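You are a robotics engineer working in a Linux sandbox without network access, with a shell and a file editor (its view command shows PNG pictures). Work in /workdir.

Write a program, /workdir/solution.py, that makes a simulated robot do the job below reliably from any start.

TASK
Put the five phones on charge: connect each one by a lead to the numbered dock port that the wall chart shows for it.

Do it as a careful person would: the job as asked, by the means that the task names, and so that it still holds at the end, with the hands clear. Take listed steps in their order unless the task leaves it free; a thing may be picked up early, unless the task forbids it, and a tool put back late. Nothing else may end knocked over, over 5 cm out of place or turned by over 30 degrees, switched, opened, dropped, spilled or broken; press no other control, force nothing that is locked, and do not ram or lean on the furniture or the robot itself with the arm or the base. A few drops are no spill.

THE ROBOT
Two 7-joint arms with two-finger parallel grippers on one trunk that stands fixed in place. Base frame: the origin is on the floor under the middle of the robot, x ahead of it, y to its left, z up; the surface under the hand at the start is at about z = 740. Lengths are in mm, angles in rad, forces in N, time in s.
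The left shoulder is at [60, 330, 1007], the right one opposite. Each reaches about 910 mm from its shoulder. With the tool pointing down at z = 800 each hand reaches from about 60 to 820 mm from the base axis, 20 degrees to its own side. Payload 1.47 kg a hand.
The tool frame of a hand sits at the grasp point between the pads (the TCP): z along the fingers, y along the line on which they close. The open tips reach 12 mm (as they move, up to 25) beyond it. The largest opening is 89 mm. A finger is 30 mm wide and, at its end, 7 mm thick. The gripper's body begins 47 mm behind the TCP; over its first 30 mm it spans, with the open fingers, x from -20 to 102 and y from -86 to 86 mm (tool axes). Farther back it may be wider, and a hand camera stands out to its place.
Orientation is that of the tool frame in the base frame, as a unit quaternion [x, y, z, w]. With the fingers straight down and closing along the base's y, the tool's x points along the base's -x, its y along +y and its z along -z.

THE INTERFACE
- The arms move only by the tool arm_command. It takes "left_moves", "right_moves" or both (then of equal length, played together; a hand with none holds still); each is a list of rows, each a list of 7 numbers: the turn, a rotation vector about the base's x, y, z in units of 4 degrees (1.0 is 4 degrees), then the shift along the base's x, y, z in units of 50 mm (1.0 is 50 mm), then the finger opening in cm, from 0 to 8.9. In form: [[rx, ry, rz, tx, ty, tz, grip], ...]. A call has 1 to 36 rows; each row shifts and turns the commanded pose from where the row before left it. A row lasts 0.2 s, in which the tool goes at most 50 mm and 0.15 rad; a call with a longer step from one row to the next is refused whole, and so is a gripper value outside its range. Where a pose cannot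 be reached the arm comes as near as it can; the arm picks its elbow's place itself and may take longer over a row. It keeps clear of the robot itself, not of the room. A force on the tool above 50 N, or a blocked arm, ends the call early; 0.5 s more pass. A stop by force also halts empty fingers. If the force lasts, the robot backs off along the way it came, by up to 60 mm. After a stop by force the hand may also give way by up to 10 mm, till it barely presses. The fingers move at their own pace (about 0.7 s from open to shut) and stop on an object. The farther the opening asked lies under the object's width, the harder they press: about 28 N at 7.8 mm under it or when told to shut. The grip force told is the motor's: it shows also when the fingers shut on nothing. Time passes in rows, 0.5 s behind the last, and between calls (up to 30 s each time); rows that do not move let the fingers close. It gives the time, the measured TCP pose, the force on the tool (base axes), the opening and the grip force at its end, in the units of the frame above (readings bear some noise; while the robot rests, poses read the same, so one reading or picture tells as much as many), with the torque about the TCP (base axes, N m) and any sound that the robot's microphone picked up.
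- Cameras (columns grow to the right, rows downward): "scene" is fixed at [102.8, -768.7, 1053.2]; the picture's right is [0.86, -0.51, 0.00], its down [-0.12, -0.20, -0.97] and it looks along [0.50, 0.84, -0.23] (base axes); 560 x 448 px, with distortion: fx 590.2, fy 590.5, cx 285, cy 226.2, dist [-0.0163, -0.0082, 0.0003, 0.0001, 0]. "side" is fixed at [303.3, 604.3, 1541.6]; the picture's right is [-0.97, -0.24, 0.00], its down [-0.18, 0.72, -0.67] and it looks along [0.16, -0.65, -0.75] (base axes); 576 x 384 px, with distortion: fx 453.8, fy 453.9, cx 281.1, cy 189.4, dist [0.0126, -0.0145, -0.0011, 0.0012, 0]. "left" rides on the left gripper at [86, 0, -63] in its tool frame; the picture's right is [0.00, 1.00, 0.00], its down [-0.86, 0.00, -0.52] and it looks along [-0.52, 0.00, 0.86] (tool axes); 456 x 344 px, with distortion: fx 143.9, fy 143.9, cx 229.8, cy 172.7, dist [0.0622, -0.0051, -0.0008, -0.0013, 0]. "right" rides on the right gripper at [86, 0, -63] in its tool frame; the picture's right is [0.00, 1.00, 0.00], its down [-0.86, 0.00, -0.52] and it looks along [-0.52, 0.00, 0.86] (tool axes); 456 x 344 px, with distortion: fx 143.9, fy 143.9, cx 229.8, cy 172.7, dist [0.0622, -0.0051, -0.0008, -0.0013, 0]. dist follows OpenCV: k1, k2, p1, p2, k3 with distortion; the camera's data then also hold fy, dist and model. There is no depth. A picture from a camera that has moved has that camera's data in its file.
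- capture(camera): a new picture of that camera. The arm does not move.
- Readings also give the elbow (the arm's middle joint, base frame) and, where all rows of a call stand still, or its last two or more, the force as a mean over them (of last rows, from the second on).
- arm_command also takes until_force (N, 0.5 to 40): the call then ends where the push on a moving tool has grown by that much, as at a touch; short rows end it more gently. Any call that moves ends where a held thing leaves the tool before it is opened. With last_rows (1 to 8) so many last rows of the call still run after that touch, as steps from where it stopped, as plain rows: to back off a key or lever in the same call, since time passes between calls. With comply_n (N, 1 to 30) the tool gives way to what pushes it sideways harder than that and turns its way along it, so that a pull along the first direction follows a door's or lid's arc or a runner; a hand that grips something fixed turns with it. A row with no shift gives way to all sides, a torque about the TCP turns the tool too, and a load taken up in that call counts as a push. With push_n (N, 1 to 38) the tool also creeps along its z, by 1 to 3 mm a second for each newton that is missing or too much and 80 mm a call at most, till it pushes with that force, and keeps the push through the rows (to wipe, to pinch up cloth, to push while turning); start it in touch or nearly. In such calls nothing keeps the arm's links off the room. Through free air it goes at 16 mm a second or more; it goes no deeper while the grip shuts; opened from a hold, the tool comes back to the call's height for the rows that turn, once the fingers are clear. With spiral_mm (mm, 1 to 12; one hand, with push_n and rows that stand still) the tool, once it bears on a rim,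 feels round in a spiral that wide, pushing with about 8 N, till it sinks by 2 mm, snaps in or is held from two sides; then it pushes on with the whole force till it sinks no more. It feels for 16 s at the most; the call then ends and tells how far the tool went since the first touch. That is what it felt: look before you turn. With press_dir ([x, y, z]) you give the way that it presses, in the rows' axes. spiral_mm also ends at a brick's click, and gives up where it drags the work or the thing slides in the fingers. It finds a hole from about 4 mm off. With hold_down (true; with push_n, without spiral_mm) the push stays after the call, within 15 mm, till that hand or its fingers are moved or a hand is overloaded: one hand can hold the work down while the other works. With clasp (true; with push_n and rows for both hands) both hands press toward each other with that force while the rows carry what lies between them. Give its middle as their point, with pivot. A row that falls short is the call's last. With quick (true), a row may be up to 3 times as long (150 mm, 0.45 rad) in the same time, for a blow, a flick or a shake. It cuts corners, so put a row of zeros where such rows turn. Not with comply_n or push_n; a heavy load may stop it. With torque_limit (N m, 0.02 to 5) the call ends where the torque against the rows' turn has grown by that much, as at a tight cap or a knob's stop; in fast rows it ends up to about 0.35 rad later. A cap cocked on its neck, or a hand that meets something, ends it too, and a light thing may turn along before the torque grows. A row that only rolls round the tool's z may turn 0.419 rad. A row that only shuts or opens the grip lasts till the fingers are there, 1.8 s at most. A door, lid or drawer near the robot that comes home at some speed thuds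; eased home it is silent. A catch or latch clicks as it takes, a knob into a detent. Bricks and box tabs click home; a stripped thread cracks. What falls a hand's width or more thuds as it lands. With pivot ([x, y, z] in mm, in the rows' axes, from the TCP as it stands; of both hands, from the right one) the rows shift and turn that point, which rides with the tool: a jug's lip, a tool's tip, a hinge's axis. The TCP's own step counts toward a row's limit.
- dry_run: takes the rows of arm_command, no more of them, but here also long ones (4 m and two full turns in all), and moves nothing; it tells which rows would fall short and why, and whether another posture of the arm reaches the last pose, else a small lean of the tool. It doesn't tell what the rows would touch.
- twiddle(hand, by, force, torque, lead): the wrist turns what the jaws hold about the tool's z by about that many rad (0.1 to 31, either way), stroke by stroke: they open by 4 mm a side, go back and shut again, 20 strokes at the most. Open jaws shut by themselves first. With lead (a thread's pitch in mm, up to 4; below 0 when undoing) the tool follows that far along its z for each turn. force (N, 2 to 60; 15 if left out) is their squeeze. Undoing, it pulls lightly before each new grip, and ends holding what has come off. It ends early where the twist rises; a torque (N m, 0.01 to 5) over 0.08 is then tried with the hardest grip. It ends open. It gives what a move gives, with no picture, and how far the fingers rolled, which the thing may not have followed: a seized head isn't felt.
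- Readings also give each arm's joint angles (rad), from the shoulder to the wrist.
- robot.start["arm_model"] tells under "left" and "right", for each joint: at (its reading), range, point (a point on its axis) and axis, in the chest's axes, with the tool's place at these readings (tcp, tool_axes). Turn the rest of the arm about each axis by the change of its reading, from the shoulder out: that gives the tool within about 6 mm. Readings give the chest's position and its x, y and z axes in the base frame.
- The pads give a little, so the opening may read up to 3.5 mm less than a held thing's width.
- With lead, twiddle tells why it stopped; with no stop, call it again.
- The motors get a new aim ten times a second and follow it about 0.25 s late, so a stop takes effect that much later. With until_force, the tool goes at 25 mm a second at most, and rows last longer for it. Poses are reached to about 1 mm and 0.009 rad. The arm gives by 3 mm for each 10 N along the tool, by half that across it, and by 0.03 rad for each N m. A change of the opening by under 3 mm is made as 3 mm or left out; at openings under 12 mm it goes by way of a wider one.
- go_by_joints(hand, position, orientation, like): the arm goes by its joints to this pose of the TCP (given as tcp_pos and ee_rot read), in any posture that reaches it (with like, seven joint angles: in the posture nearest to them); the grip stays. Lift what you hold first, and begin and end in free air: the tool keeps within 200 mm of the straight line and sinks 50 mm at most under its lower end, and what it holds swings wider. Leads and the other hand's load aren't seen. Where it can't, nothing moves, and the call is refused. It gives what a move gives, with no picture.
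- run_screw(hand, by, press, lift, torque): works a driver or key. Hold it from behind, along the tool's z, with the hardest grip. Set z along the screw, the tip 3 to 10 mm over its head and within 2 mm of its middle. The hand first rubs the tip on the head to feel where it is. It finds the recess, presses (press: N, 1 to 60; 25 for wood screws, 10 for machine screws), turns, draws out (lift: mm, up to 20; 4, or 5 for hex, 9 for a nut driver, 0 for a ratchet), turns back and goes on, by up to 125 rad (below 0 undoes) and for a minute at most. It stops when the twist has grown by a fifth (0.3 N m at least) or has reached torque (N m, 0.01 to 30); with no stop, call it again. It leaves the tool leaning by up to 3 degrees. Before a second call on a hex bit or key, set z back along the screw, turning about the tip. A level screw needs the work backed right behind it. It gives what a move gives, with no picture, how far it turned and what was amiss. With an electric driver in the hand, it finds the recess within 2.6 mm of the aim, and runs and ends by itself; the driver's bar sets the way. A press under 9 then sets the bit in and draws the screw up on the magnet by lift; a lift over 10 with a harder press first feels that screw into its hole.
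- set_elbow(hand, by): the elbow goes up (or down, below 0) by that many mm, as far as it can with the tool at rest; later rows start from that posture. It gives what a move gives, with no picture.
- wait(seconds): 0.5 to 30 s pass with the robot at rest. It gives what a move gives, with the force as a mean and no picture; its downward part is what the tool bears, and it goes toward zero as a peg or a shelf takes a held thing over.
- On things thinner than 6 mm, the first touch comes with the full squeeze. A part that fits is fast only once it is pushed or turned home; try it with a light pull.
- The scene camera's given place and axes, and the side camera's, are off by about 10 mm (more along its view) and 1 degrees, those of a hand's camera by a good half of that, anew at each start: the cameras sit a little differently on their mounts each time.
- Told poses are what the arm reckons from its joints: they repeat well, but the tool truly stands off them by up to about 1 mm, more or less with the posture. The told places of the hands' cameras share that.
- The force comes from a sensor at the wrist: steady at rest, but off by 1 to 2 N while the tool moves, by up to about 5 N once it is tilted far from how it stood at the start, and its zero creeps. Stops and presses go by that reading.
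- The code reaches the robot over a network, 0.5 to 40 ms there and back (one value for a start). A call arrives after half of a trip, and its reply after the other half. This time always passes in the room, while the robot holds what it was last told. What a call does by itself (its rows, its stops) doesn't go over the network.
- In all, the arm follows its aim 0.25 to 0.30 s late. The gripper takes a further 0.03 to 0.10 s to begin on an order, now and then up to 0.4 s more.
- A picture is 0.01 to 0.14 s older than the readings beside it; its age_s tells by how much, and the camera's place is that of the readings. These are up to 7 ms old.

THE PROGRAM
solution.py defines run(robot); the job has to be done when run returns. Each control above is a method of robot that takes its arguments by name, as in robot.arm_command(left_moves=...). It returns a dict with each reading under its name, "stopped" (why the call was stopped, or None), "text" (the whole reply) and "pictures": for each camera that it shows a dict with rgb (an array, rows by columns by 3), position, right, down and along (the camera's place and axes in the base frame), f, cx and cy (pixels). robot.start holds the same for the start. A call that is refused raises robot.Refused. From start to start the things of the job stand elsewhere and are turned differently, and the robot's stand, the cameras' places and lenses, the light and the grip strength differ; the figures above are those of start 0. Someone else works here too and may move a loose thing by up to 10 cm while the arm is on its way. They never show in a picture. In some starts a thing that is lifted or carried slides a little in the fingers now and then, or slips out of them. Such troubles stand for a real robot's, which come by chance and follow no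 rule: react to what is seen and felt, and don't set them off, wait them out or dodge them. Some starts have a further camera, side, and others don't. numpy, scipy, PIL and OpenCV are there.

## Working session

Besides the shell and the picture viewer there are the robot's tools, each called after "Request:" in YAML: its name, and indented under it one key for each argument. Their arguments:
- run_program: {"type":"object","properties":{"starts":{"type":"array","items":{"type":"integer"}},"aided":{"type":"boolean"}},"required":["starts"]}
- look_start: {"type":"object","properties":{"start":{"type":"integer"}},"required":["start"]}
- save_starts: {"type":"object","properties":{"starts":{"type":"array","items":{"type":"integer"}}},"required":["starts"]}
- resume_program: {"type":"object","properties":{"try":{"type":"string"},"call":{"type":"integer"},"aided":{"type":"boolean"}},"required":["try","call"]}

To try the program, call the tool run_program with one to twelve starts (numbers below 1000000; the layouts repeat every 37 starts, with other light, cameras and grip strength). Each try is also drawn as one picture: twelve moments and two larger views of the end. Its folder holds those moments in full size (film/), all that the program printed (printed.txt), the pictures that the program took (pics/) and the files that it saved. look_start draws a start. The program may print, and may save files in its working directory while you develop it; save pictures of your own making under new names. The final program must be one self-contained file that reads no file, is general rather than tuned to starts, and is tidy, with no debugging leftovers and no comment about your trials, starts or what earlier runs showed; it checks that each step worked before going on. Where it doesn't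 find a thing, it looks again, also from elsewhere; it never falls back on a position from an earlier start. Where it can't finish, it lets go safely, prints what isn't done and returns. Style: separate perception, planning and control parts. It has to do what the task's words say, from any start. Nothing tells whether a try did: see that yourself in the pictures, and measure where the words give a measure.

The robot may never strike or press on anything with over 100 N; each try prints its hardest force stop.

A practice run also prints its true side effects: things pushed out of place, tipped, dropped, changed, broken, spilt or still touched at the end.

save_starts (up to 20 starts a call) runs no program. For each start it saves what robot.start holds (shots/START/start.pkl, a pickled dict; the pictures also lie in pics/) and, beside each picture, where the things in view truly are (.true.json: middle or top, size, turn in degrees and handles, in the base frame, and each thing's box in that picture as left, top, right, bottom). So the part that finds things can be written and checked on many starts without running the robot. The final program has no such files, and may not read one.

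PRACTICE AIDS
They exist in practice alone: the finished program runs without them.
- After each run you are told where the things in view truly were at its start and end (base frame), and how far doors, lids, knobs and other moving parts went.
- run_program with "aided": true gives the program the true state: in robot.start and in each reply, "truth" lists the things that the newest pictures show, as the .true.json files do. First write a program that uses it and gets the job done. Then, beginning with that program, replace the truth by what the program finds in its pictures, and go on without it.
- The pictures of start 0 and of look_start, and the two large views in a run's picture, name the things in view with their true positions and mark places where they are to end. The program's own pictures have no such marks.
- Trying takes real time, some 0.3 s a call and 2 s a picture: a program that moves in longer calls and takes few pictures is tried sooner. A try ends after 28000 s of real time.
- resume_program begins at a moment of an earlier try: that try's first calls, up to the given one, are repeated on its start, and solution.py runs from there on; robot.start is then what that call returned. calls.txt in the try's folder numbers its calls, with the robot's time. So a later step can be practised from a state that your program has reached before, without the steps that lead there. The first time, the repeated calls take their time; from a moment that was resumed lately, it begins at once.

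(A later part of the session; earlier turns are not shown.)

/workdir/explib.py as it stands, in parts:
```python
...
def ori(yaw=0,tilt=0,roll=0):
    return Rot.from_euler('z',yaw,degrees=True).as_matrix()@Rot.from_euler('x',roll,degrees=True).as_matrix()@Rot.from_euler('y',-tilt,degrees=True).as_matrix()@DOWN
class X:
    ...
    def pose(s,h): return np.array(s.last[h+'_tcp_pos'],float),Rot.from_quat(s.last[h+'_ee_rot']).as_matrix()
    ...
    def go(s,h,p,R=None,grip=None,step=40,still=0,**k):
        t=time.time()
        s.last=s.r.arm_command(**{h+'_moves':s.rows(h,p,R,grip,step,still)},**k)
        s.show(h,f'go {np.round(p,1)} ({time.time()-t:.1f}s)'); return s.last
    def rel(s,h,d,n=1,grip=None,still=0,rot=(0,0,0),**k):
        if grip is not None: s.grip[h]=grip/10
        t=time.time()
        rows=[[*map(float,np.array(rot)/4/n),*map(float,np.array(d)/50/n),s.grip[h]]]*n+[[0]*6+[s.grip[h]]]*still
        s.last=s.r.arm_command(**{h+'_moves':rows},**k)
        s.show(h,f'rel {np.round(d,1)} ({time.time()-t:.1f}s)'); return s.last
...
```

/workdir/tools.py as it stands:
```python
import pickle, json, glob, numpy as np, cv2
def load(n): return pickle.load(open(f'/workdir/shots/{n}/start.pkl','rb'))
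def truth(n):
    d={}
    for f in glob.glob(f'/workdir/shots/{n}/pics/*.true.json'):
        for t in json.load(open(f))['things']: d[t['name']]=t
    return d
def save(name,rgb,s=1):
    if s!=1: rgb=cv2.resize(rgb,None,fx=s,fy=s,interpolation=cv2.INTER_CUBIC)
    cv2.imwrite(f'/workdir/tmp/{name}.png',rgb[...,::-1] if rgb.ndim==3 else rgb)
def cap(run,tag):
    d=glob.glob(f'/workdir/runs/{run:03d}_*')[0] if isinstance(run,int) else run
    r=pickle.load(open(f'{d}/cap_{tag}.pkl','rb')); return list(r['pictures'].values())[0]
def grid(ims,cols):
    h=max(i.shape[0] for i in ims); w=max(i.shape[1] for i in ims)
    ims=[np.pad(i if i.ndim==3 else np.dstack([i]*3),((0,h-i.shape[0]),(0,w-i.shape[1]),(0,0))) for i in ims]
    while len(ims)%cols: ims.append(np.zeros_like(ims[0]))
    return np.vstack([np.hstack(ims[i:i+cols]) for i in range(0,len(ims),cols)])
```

View /workdir/tmp/a.png

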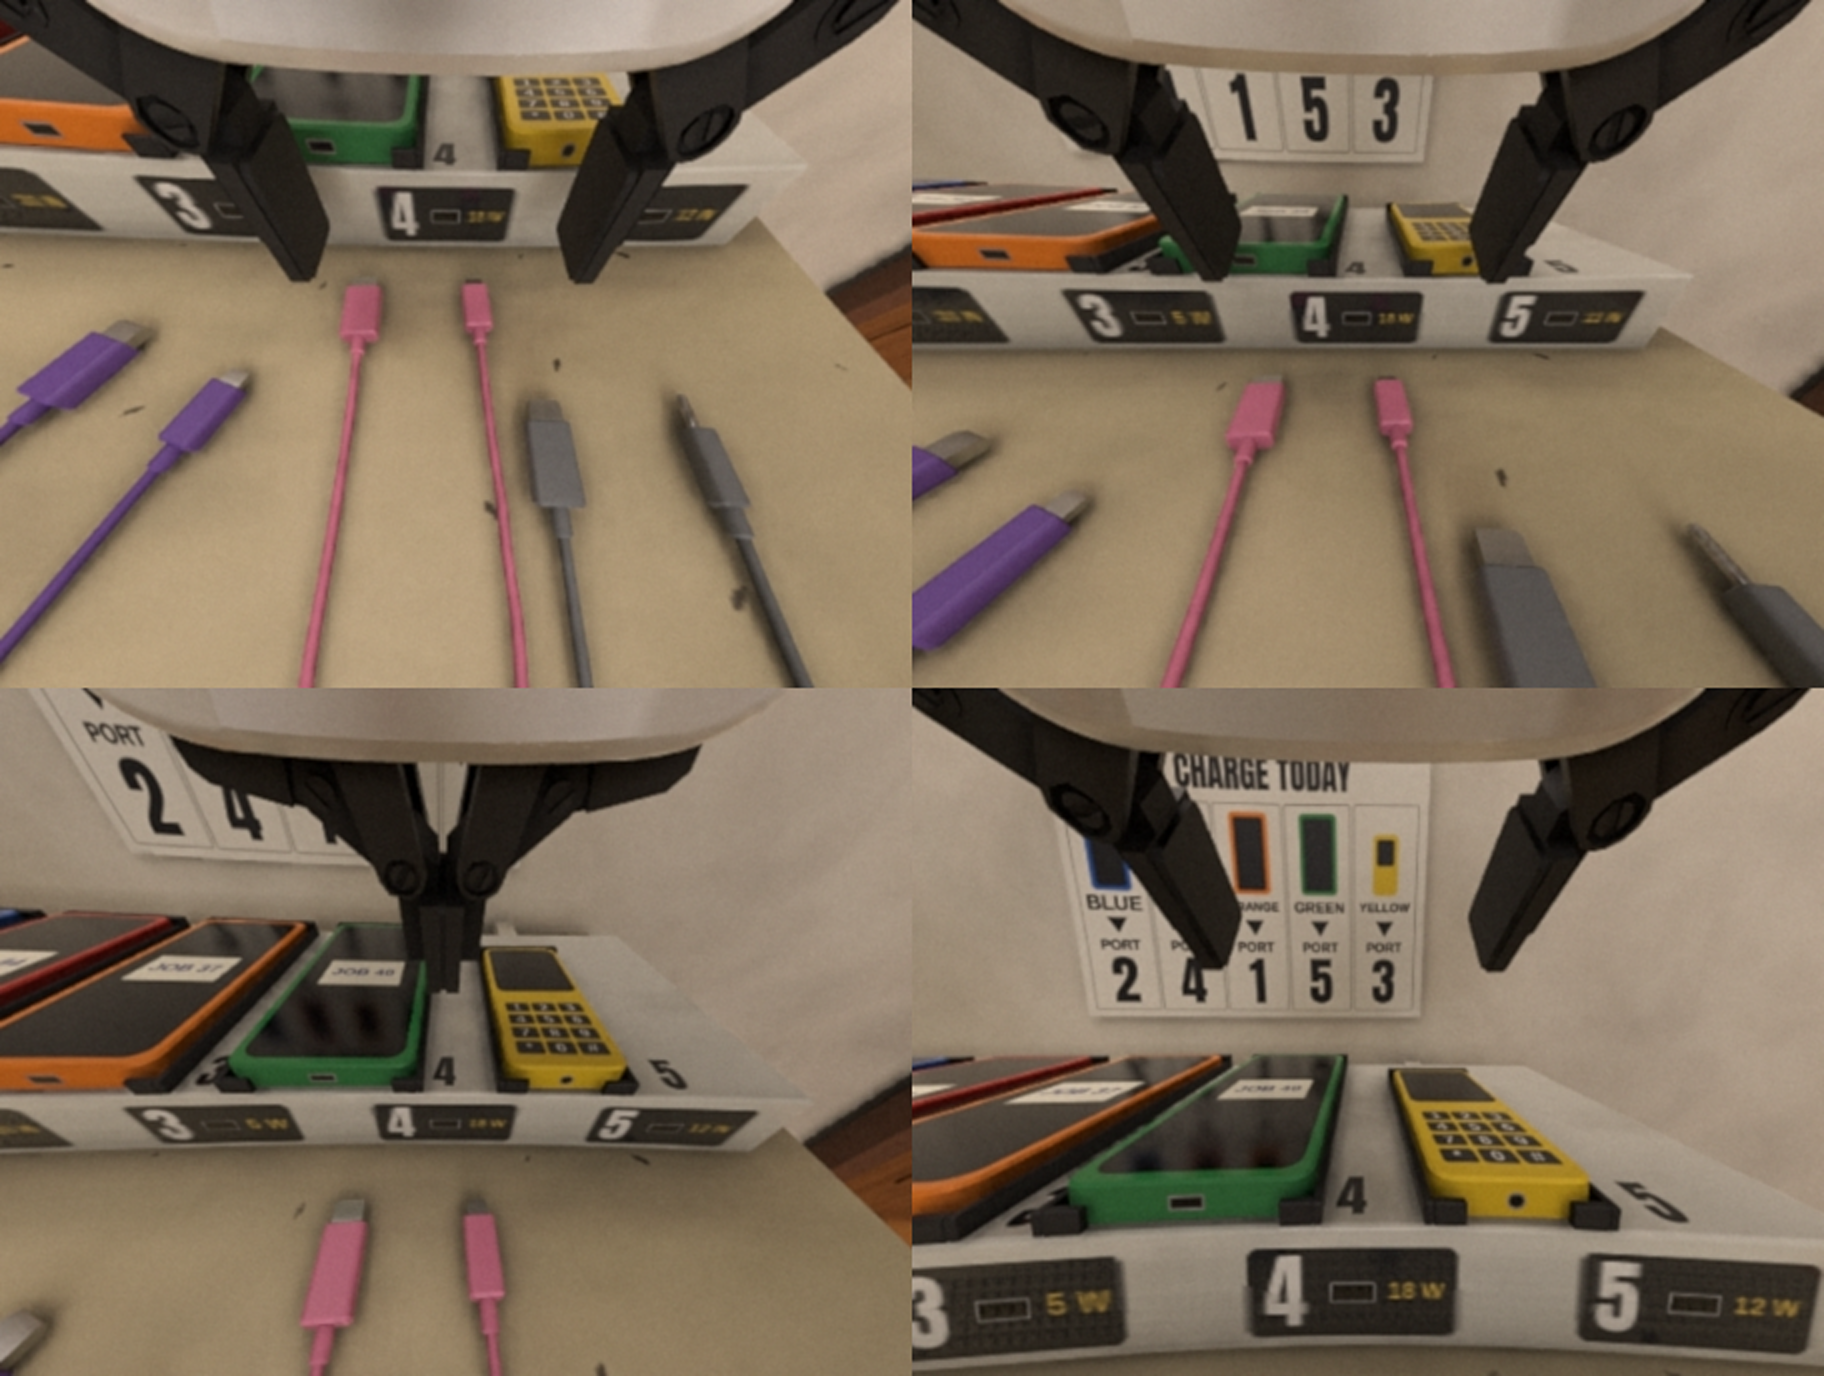

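View /workdir/tmp/b.png

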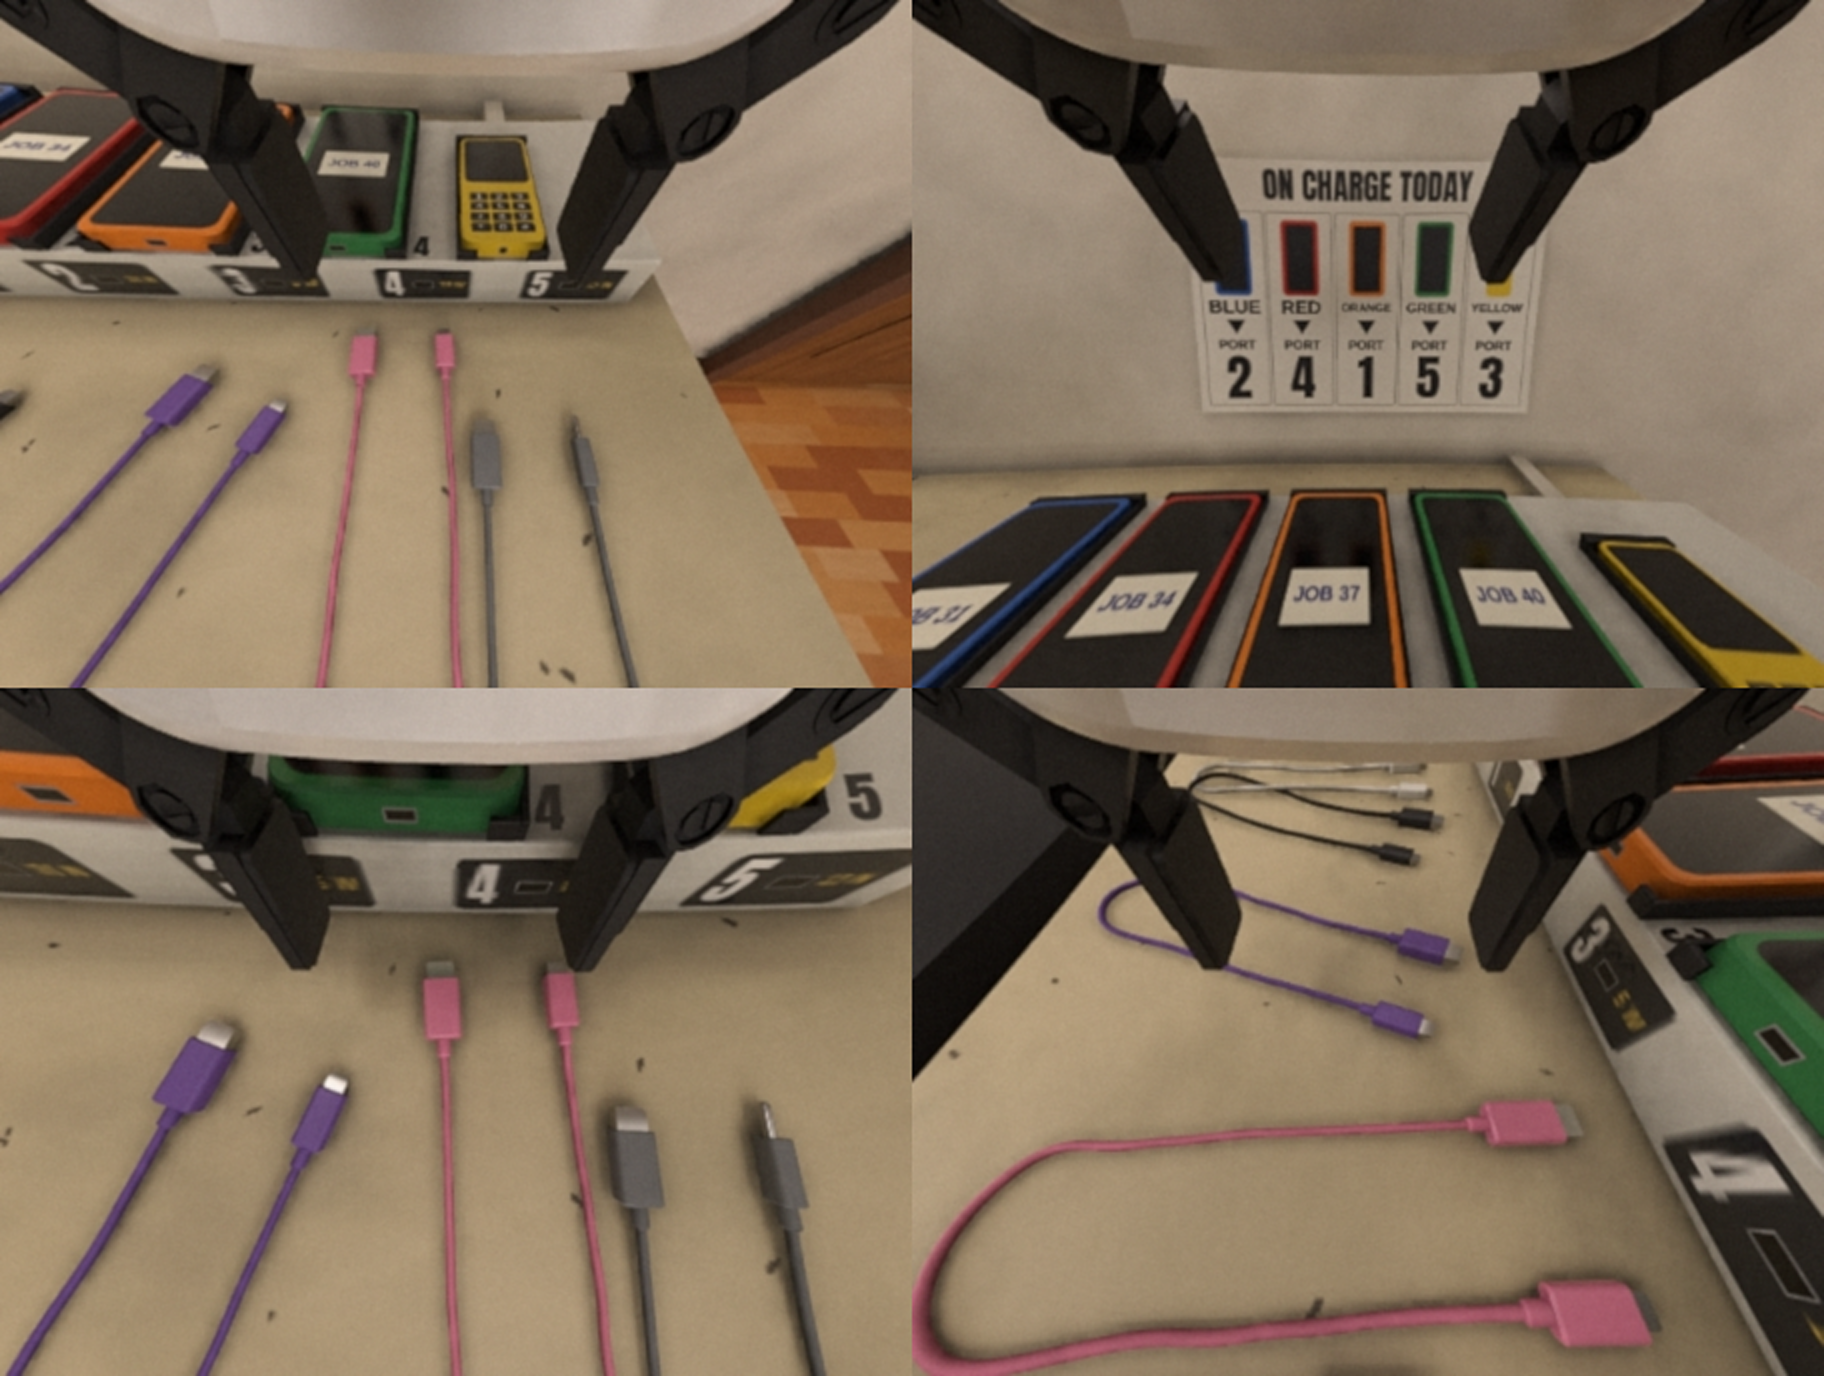

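```bash
cd /workdir; cat > cam.py <<'E'
import numpy as np, cv2
from scipy.spatial.transform import Rotation as Rot
class View:
    def __init__(s,p,mount=None):
        s.rgb=p['rgb']; s.f=np.array([p['f'],p['fy']]); s.c=np.array([p['cx'],p['cy']]); s.dist=np.array(p['dist'],float)
        s.R0=Rot.from_matrix(np.array([p['right'],p['down'],p['along']]).T).as_matrix(); s.p0=np.array(p['position'],float)
        s.set(np.zeros(6) if mount is None else mount)
    def set(s,m):
        s.p=s.p0+s.R0@m[:3]; s.R=s.R0@Rot.from_rotvec(np.radians(m[3:6])).as_matrix(); return s
    def project(s,P):
        q=(np.asarray(P,float)-s.p)@s.R
        z=np.maximum(q[...,2],1e-3); x=q[...,0]/z; y=q[...,1]/z
        k1,k2,p1,p2,k3=s.dist; r2=x*x+y*y; rr=np.minimum(r2,6); g=1+rr*(k1+rr*(k2+rr*k3))
        return np.stack([(x*g+2*p1*x*y+p2*(r2+2*x*x))*s.f[0]+s.c[0],(y*g+p1*(r2+2*y*y)+2*p2*x*y)*s.f[1]+s.c[1]],-1)
    def sample(s,P,img=None,interp=cv2.INTER_CUBIC):
        uv=s.project(P).astype(np.float32)
        return cv2.remap(s.rgb if img is None else img,uv[...,0],uv[...,1],interp)
def plane(o,u,v,nu,nv,res):
    a=(np.arange(nu)+.5)*res; b=(np.arange(nv)+.5)*res
    return np.array(o,float)+a[None,:,None]*np.array(u,float)+b[:,None,None]*np.array(v,float)
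E
python3 -c "
from tools import *; from cam import *
P=plane([497,20,805],[0,-1,0],[0,0,-1],1500,350,.2)
ims=[]
for t in 'bcde':
    im=View(cap(3,t)).sample(P).copy()
    for y in (-11,-63,-115,-167,-219): cv2.line(im,(int((20-y)*5),0),(int((20-y)*5),350),(0,255,255),1)
    for z in (740,760,780,789): cv2.line(im,(0,int((805-z)*5)),(1500,int((805-z)*5)),(0,255,255),1)
    ims.append(im)
save('a',np.vstack(ims))
import json
for n in range(6):
  s=load(n)
  for h in ('left','right'):
    p=s['pictures'][h]; R=Rot.from_quat(s[h+'_ee_rot']).as_matrix(); print(n,h,p['f'],p['fy'],p['cx'],p['cy'],p['dist'],np.round(R.T@(p['position']-s[h+'_tcp_pos']),1),np.round(R.T@p['along'],3))
"
```

```text
0 left 143.9 143.9 229.8 172.7 [ 0.0622 -0.0051 -0.0008 -0.0013  0.    ] [ 87.3   0.1 -62.9] [-0.516 -0.001  0.857]
0 right 143.9 143.9 229.8 172.7 [ 0.0622 -0.0051 -0.0008 -0.0013  0.    ] [ 87.    0.4 -62.3] [-0.516 -0.     0.857]
1 left 143.9 143.9 229.8 172.7 [ 0.0622 -0.0051 -0.0008 -0.0013  0.    ] [ 86.   -0.7 -63.2] [-0.516  0.001  0.856]
1 right 143.9 143.9 229.8 172.7 [ 0.0622 -0.0051 -0.0008 -0.0013  0.    ] [ 86.1  -0.9 -62.5] [-0.516  0.     0.857]
2 left 143.9 143.9 229.8 172.7 [ 0.0622 -0.0051 -0.0008 -0.0013  0.    ] [ 87.3  -0.8 -63.1] [-0.516 -0.     0.856]
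2 right 143.9 143.9 229.8 172.7 [ 0.0622 -0.0051 -0.0008 -0.0013  0.    ] [ 87.1  -0.5 -62.2] [-0.517  0.     0.856]
3 left 143.9 143.9 229.8 172.7 [ 0.0622 -0.0051 -0.0008 -0.0013  0.    ] [ 86.4   1.  -63. ] [-0.516  0.001  0.857]
3 right 143.9 143.9 229.8 172.7 [ 0.0622 -0.0051 -0.0008 -0.0013  0.    ] [ 86.7   1.  -62.4] [-0.516  0.     0.856]
4 left 143.9 143.9 229.8 172.7 [ 0.0622 -0.0051 -0.0008 -0.0013  0.    ] [ 87.1  -0.2 -63.3] [-0.515  0.001  0.857]
4 right 143.9 143.9 229.8 172.7 [ 0.0622 -0.0051 -0.0008 -0.0013  0.    ] [ 87.2  -0.  -62.5] [-0.515  0.001  0.857]
5 left 143.9 143.9 229.8 172.7 [ 0.0622 -0.0051 -0.0008 -0.0013  0.    ] [ 87.4   0.4 -63. ] [-0.516  0.001  0.856]
5 right 143.9 143.9 229.8 172.7 [ 0.0622 -0.0051 -0.0008 -0.0013  0.    ] [ 87.2   0.4 -62.4] [-0.515  0.001  0.857]
```

View /workdir/tmp/a.png

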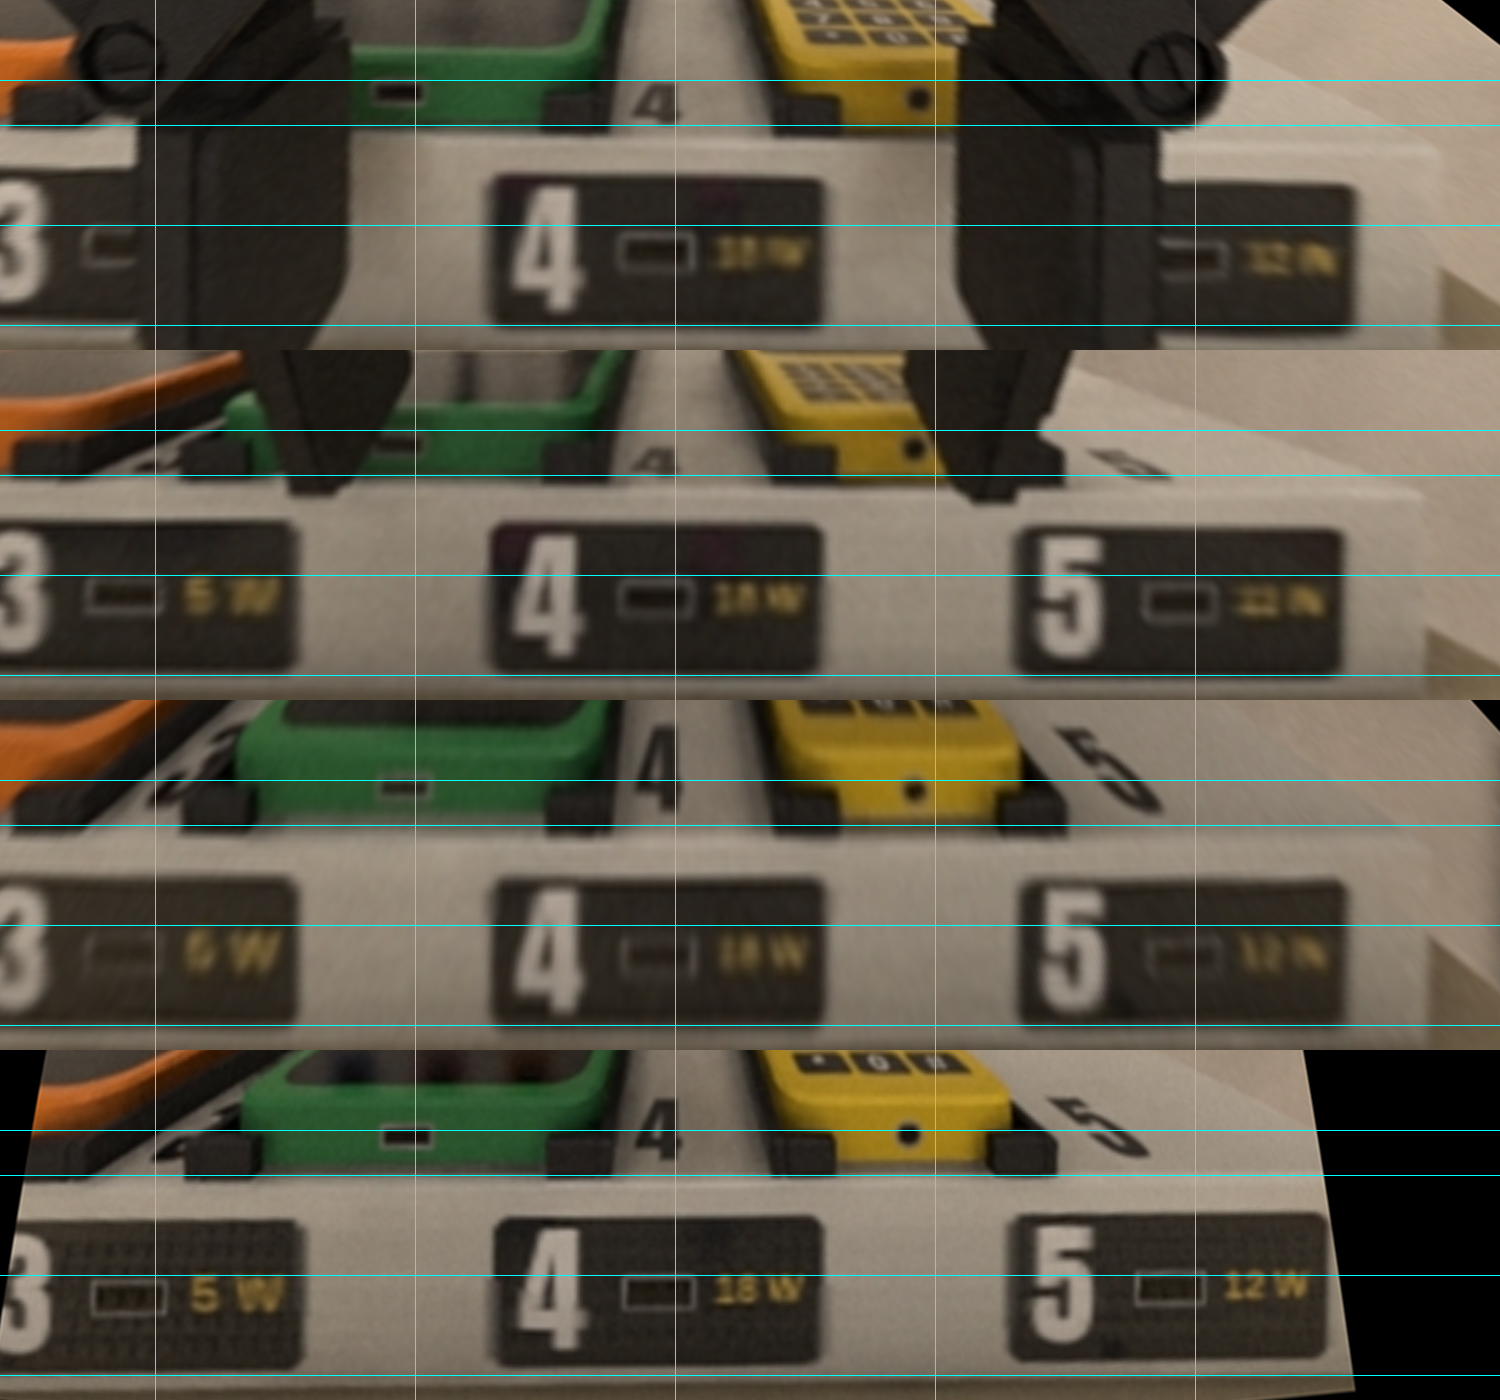

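```bash
cd /workdir; cat > fit1.py <<'E'
from tools import *; from cam import *
from scipy.optimize import least_squares
from scipy.ndimage import map_coordinates, gaussian_filter1d
def label_pts(w,h,pitch=104):
    P=[];N=[]
    for k in range(5):
        y0=(1.5-k)*pitch
        for a in np.linspace(-.42,.42,12):
            for s in (1,-1): P.append([0,y0+a*w,s*h/2]);N.append([0,0,s])
        for a in np.linspace(-.33,.33,6):
            for s in (1,-1): P.append([0,y0+s*w/2,a*h]);N.append([0,s,0])
    return np.array(P),np.array(N,float)
def find(v,P,N,rng):
    g=cv2.cvtColor(v.rgb,cv2.COLOR_RGB2GRAY).astype(float)
    uv=v.project(P); T=np.cross(N,[1,0,0]); t=v.project(P+T*.5)-uv; t/=np.linalg.norm(t,axis=1)[:,None]
    n=np.c_[-t[:,1],t[:,0]]; n*=np.sign(((v.project(P+N*.5)-uv)*n).sum(1))[:,None]
    s=np.arange(-rng-2,rng+2.01,.25); q=uv[:,None]+s[None,:,None]*n[:,None]
    prof=map_coordinates(g,[q[...,1],q[...,0]],order=3,mode='nearest'); d=gaussian_filter1d(prof,2.,axis=1,order=1)*4
    d[:,:8]=0;d[:,-8:]=0
    i=d.argmax(1).clip(1,len(s)-2); r=np.arange(len(i)); a,b,c=d[r,i-1],d[r,i],d[r,i+1]
    o=s[i]+.25*(a-c)/(2*np.minimum(a-2*b+c,-1e-6))
    ok=(b>15)&(uv[:,0]>5)&(uv[:,0]<450)&(uv[:,1]>5)&(uv[:,1]<300)&(i>8)&(i<len(s)-9)
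    return uv+o[:,None]*n,n,ok
if __name__=='__main__':
    V=[View(cap(3,t)) for t in 'abcdegh']
    x=np.r_[np.zeros(6),497,41-3.,756,66,30,104,0]
    def model(x):
        P,N=label_pts(x[9],x[10],x[11]); return P@Rot.from_euler('z',x[12],degrees=True).as_matrix().T+x[6:9],N
    x[7]=44.5
    for rng in (4,3,2,1.5,1.5):
        P,N=model(x); obs=[find(v.set(x[:6]),P,N,rng) for v in V]
        def res(x,split=False):
            P,N=model(x); r=[((v.set(x[:6]).project(P)-q)*n).sum(1)[ok] for v,(q,n,ok) in zip(V,obs)]
            return r if split else np.concatenate(r)
        s=least_squares(res,x,loss='cauchy',f_scale=.3); x=s.x
        print(np.round(x,2),[(len(r),round(np.median(abs(r)),2)) for r in res(x,1)])
    print(np.sqrt(np.diag(np.linalg.inv(s.jac.T@s.jac))).round(3)*.2)
    np.save('tmp/m0.npy',x[:6])
    ims=[]
    for xx in (x[6],500):
      P=plane([xx,20,805],[0,-1,0],[0,0,-1],1500,350,.2)
      for i in (1,4):
        im=V[i].set(x[:6]).sample(P).copy()
        for y in (-11,-63,-115,-167,-219): cv2.line(im,(int((20-y)*5),0),(int((20-y)*5),350),(0,255,255),1)
        for z in (740,760,780,789): cv2.line(im,(0,int((805-z)*5)),(1500,int((805-z)*5)),(0,255,255),1)
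        ims.append(im)
    save('a',np.vstack(ims))
E
python3 fit1.py; grep -E "^go" runs/003_start0/printed.txt | head -0; python3 - <<'E'
import sys; sys.path.insert(0,'/workdir')
from tools import *; from cam import *
import re
L=[l for l in open('/workdir/runs/003_start0/printed.txt') if l.startswith(('go','cap'))]
for a,b in zip(L,L[1:]):
    if b.startswith('cap') and a.startswith('go'):
        m=re.findall(r'\[([^\]]*)\]',a); p=np.array(eval(m[1])); R=Rot.from_quat(eval(m[2])).as_matrix(); c=cap(3,b.split()[1])
        print(b.split()[1],np.round(R.T@(c['position']-p),1),np.round(R.T@c['along'],4),np.round(R.T@c['right'],4))
E
```

```text
[-1.9500e+00  3.3500e+00 -1.5500e+00  3.3000e-01 -7.9000e-01 -1.9000e-01
  4.9707e+02  4.1470e+01  7.5804e+02  6.6890e+01  3.0580e+01  1.0467e+02
 -7.0000e-02] [(133, np.float64(0.19)), (90, np.float64(0.1)), (125, np.float64(0.1)), (120, np.float64(0.2)), (90, np.float64(0.15)), (71, np.float64(0.14)), (36, np.float64(0.12))]
[-1.6000e+00  3.1900e+00 -1.5700e+00  2.8000e-01 -8.2000e-01 -1.8000e-01
  4.9706e+02  4.1690e+01  7.5810e+02  6.7000e+01  3.0560e+01  1.0463e+02
 -1.0000e-01] [(136, np.float64(0.18)), (91, np.float64(0.09)), (124, np.float64(0.06)), (119, np.float64(0.2)), (93, np.float64(0.12)), (93, np.float64(0.12)), (70, np.float64(0.06))]
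[-1.6100e+00  3.2000e+00 -1.5700e+00  2.8000e-01 -8.2000e-01 -1.8000e-01
  4.9707e+02  4.1680e+01  7.5811e+02  6.6990e+01  3.0560e+01  1.0463e+02
 -1.0000e-01] [(136, np.float64(0.18)), (90, np.float64(0.09)), (124, np.float64(0.07)), (119, np.float64(0.2)), (92, np.float64(0.12)), (93, np.float64(0.12)), (71, np.float64(0.06))]
[-1.6100e+00  3.2100e+00 -1.5700e+00  2.8000e-01 -8.2000e-01 -1.8000e-01
  4.9708e+02  4.1670e+01  7.5811e+02  6.6990e+01  3.0560e+01  1.0462e+02
 -1.0000e-01] [(136, np.float64(0.18)), (90, np.float64(0.09)), (124, np.float64(0.07)), (119, np.float64(0.2)), (92, np.float64(0.12)), (93, np.float64(0.12)), (71, np.float64(0.06))]
[-1.6100e+00  3.2100e+00 -1.5700e+00  2.8000e-01 -8.2000e-01 -1.8000e-01
  4.9708e+02  4.1670e+01  7.5811e+02  6.6990e+01  3.0560e+01  1.0462e+02
 -1.0000e-01] [(136, np.float64(0.18)), (90, np.float64(0.09)), (124, np.float64(0.07)), (119, np.float64(0.2)), (92, np.float64(0.12)), (93, np.float64(0.12)), (71, np.float64(0.06))]
[0.0712 0.0566 0.0204 0.0168 0.0114 0.015  0.071  0.0978 0.0614 0.0592
 0.028  0.0484 0.0188]
a [ 86.8   0.3 -62.4] [-0.5159 -0.0012  0.8566] [-3.0e-04  1.0e+00  1.1e-03]
b [ 87.4   0.4 -62.1] [-5.162e-01 -2.000e-04  8.565e-01] [-1.e-04  1.e+00  2.e-04]
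c [ 87.8   0.4 -62.6] [-5.17e-01 -4.00e-04  8.56e-01] [0.e+00 1.e+00 6.e-04]
d [ 87.3  -0.4 -62.8] [-5.161e-01  2.000e-04  8.565e-01] [9.e-04 1.e+00 3.e-04]
e [ 87.6   0.2 -63.4] [-5.176e-01  1.000e-04  8.556e-01] [1.3e-03 1.0e+00 7.0e-04]
f [ 87.4   0.4 -63.6] [-5.165e-01 -3.000e-04  8.563e-01] [3.e-04 1.e+00 5.e-04]
g [ 87.1   0.2 -62.3] [-0.5172  0.0011  0.8559] [-2.0e-04  1.0e+00 -1.5e-03]
h [ 86.    1.  -62.6] [-5.159e-01 -2.000e-04  8.567e-01] [-1.1e-03  1.0e+00 -4.0e-04]
```

View /workdir/tmp/a.png

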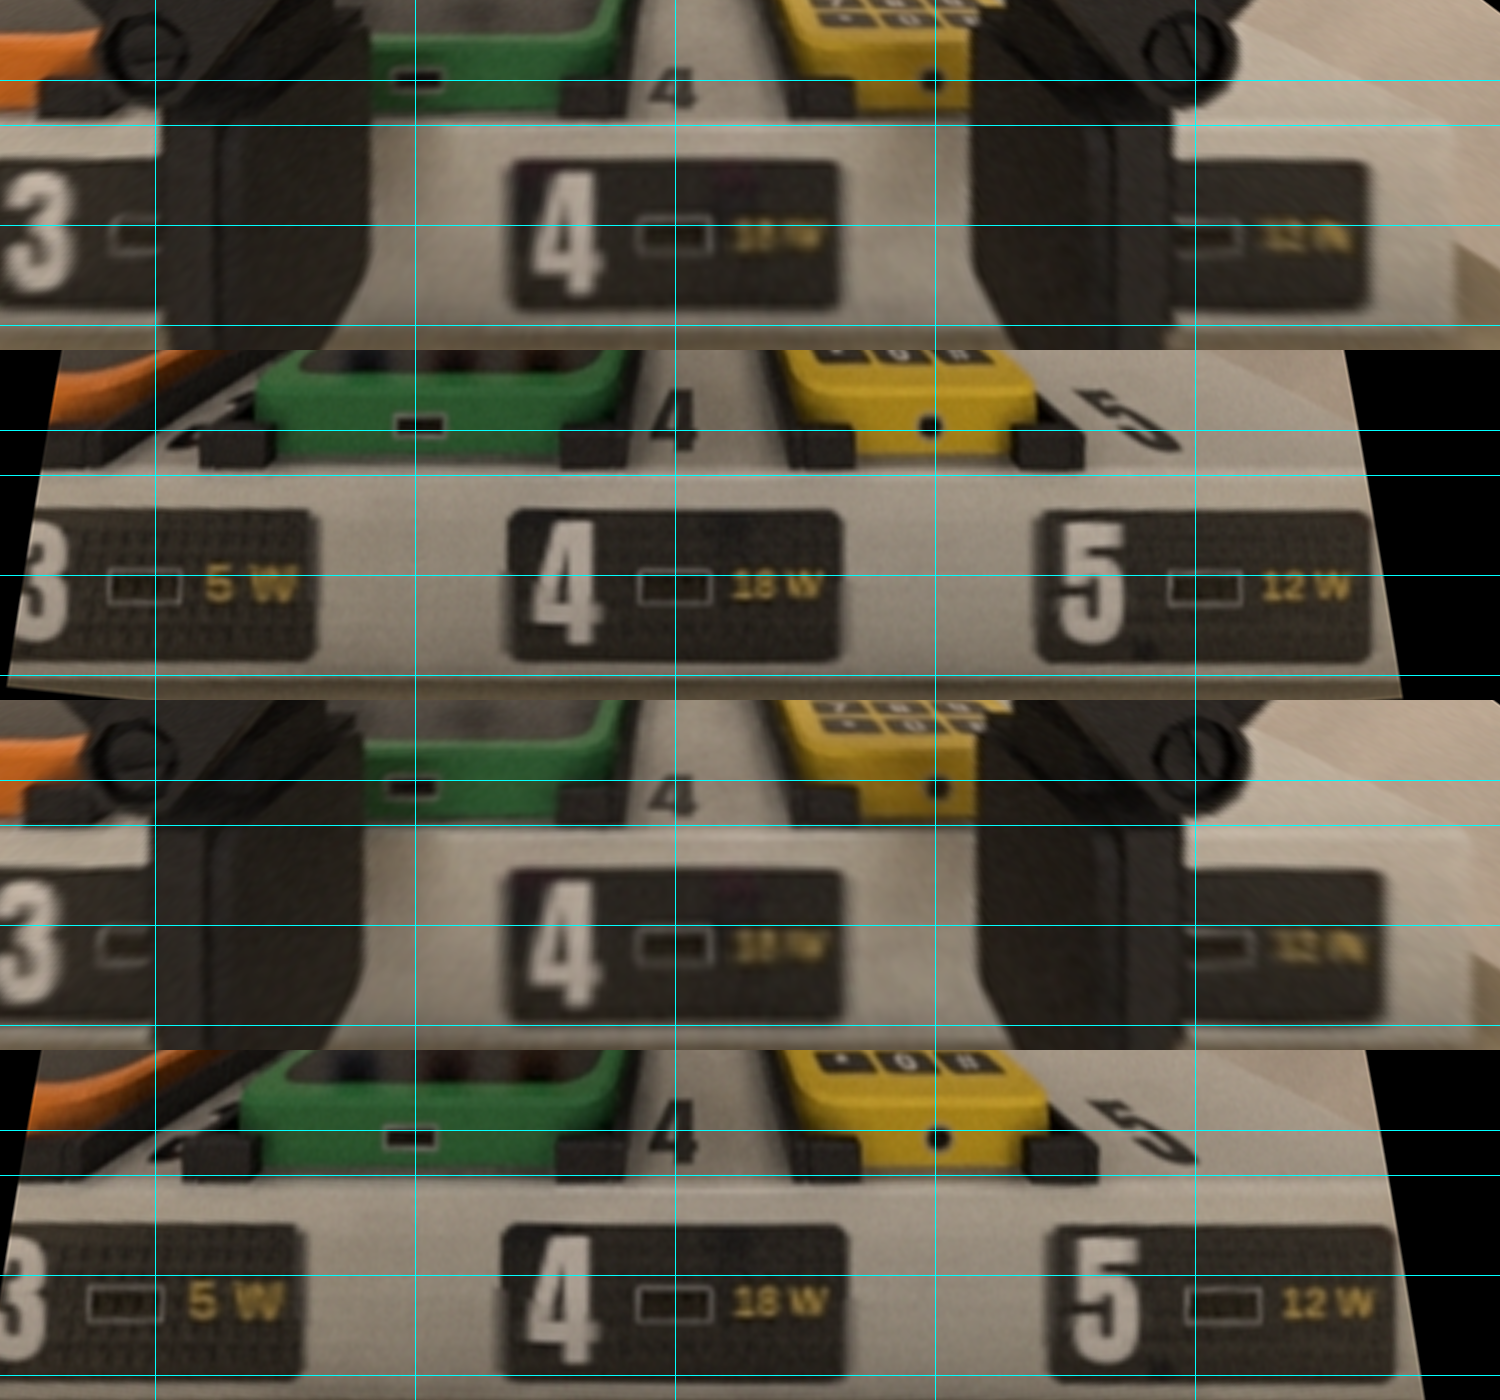

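```bash
cd /workdir; python3 -c "
from tools import *; from cam import *
m=np.load('tmp/m0.npy'); T=truth(0); ims=[]
for t,name in [('g','wide pink plug'),('h','wide pink plug'),('c','wide grey plug'),('g','wide grey plug'),('g','slim purple plug'),('h','slim pink plug'),('g','round grey plug'),('c','round grey plug')]:
    o=T[name]; a=np.radians(o['yaw']+90); u=np.array([np.cos(a),np.sin(a),0]); v=np.array([np.sin(a),-np.cos(a),0])
    c=np.array(o['centre']); c[2]=o['foot_top_z'][1]
    im=View(cap(3,t),m).sample(plane(c-35*u-15*v,u,v,700,300,.1)).copy()
    for k in range(-30,31,5): cv2.line(im,(350+k*10,0),(350+k*10,40 if k%10==0 else 20),(0,255,255),1)
    for k in range(-10,11,5): cv2.line(im,(0,150+k*10),(30,150+k*10),(0,255,255),1)
    ims.append(im)
save('a',grid(ims,2))
"
```

```text
(no output)
```

View /workdir/tmp/a.png

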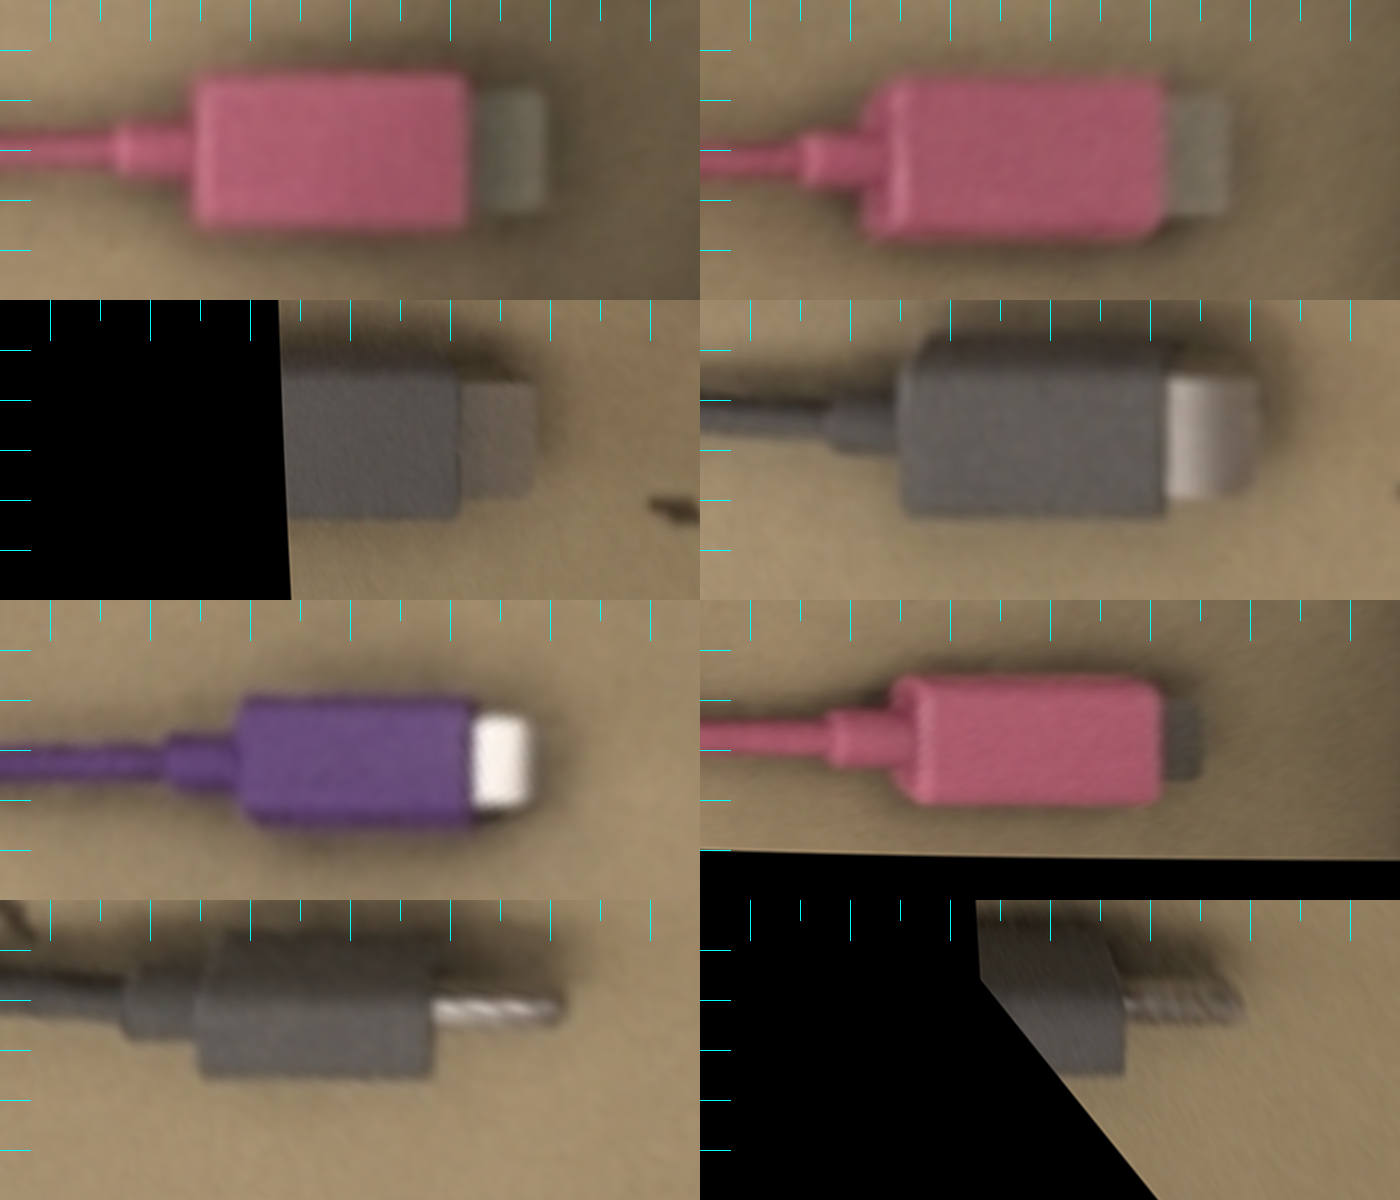

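```bash
cd /workdir; cat > solution.py <<'E'
import sys; sys.path.insert(0,'/workdir')
from explib import *
def T(x,name):
    r=x.r.capture(camera='side'); r2=x.r.capture(camera='scene')
    for t in r['truth']+r2['truth']:
        if t['name']==name: print('TRUTH',t); return t
def grab(x,h,c,yaw,back,w):
    u=np.array([np.cos(np.radians(yaw)),np.sin(np.radians(yaw)),0]); p=np.array(c)-back*u
    x.go(h,[p[0],p[1],800],ori(yaw),grip=w+16,still=2)
    x.go(h,[p[0],p[1],770],ori(yaw),still=1)
    x.rel(h,[0,0,-8],8,until_force=3)
    x.rel(h,[0,0,1.0],1,still=2)
    x.rel(h,[0,0,0],1,grip=0,still=2)
def run(robot):
    x=X(robot); h='right'
    x.go('left',[440,120,830],ori(-60,20))
    grab(x,h,[447,-76,744],3,5,16); z0=x.pose(h)[0][2]
    x.cap(h,'a'); x.cap('left','a2')
    x.rel(h,[-10,0,25],2,still=2); T(x,'wide pink plug')
    zz=z0+758-744.5
    x.go(h,[497-27-5,-115,zz],ori(),still=2)
    x.go(h,[497-27-5,-115,zz],ori(),still=2)
    x.cap(h,'b'); x.cap('left','b2'); T(x,'wide pink plug')
    for i in range(16):
        r=x.rel(h,[1.5,0,0],1,still=2)
        if r['right_contact_force'][0]<-30: break
    print(r['text'])
    x.cap(h,'c'); x.cap('left','c2'); T(x,'wide pink plug')
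    x.rel(h,[-3,0,0],1,still=2)
    x.rel(h,[0,0,0],1,grip=32,still=2)
    x.rel(h,[0,0,60],2); x.cap(h,'d'); T(x,'wide pink plug'); t=T(x,'slim pink plug')
E
```

```text
(no output)
```

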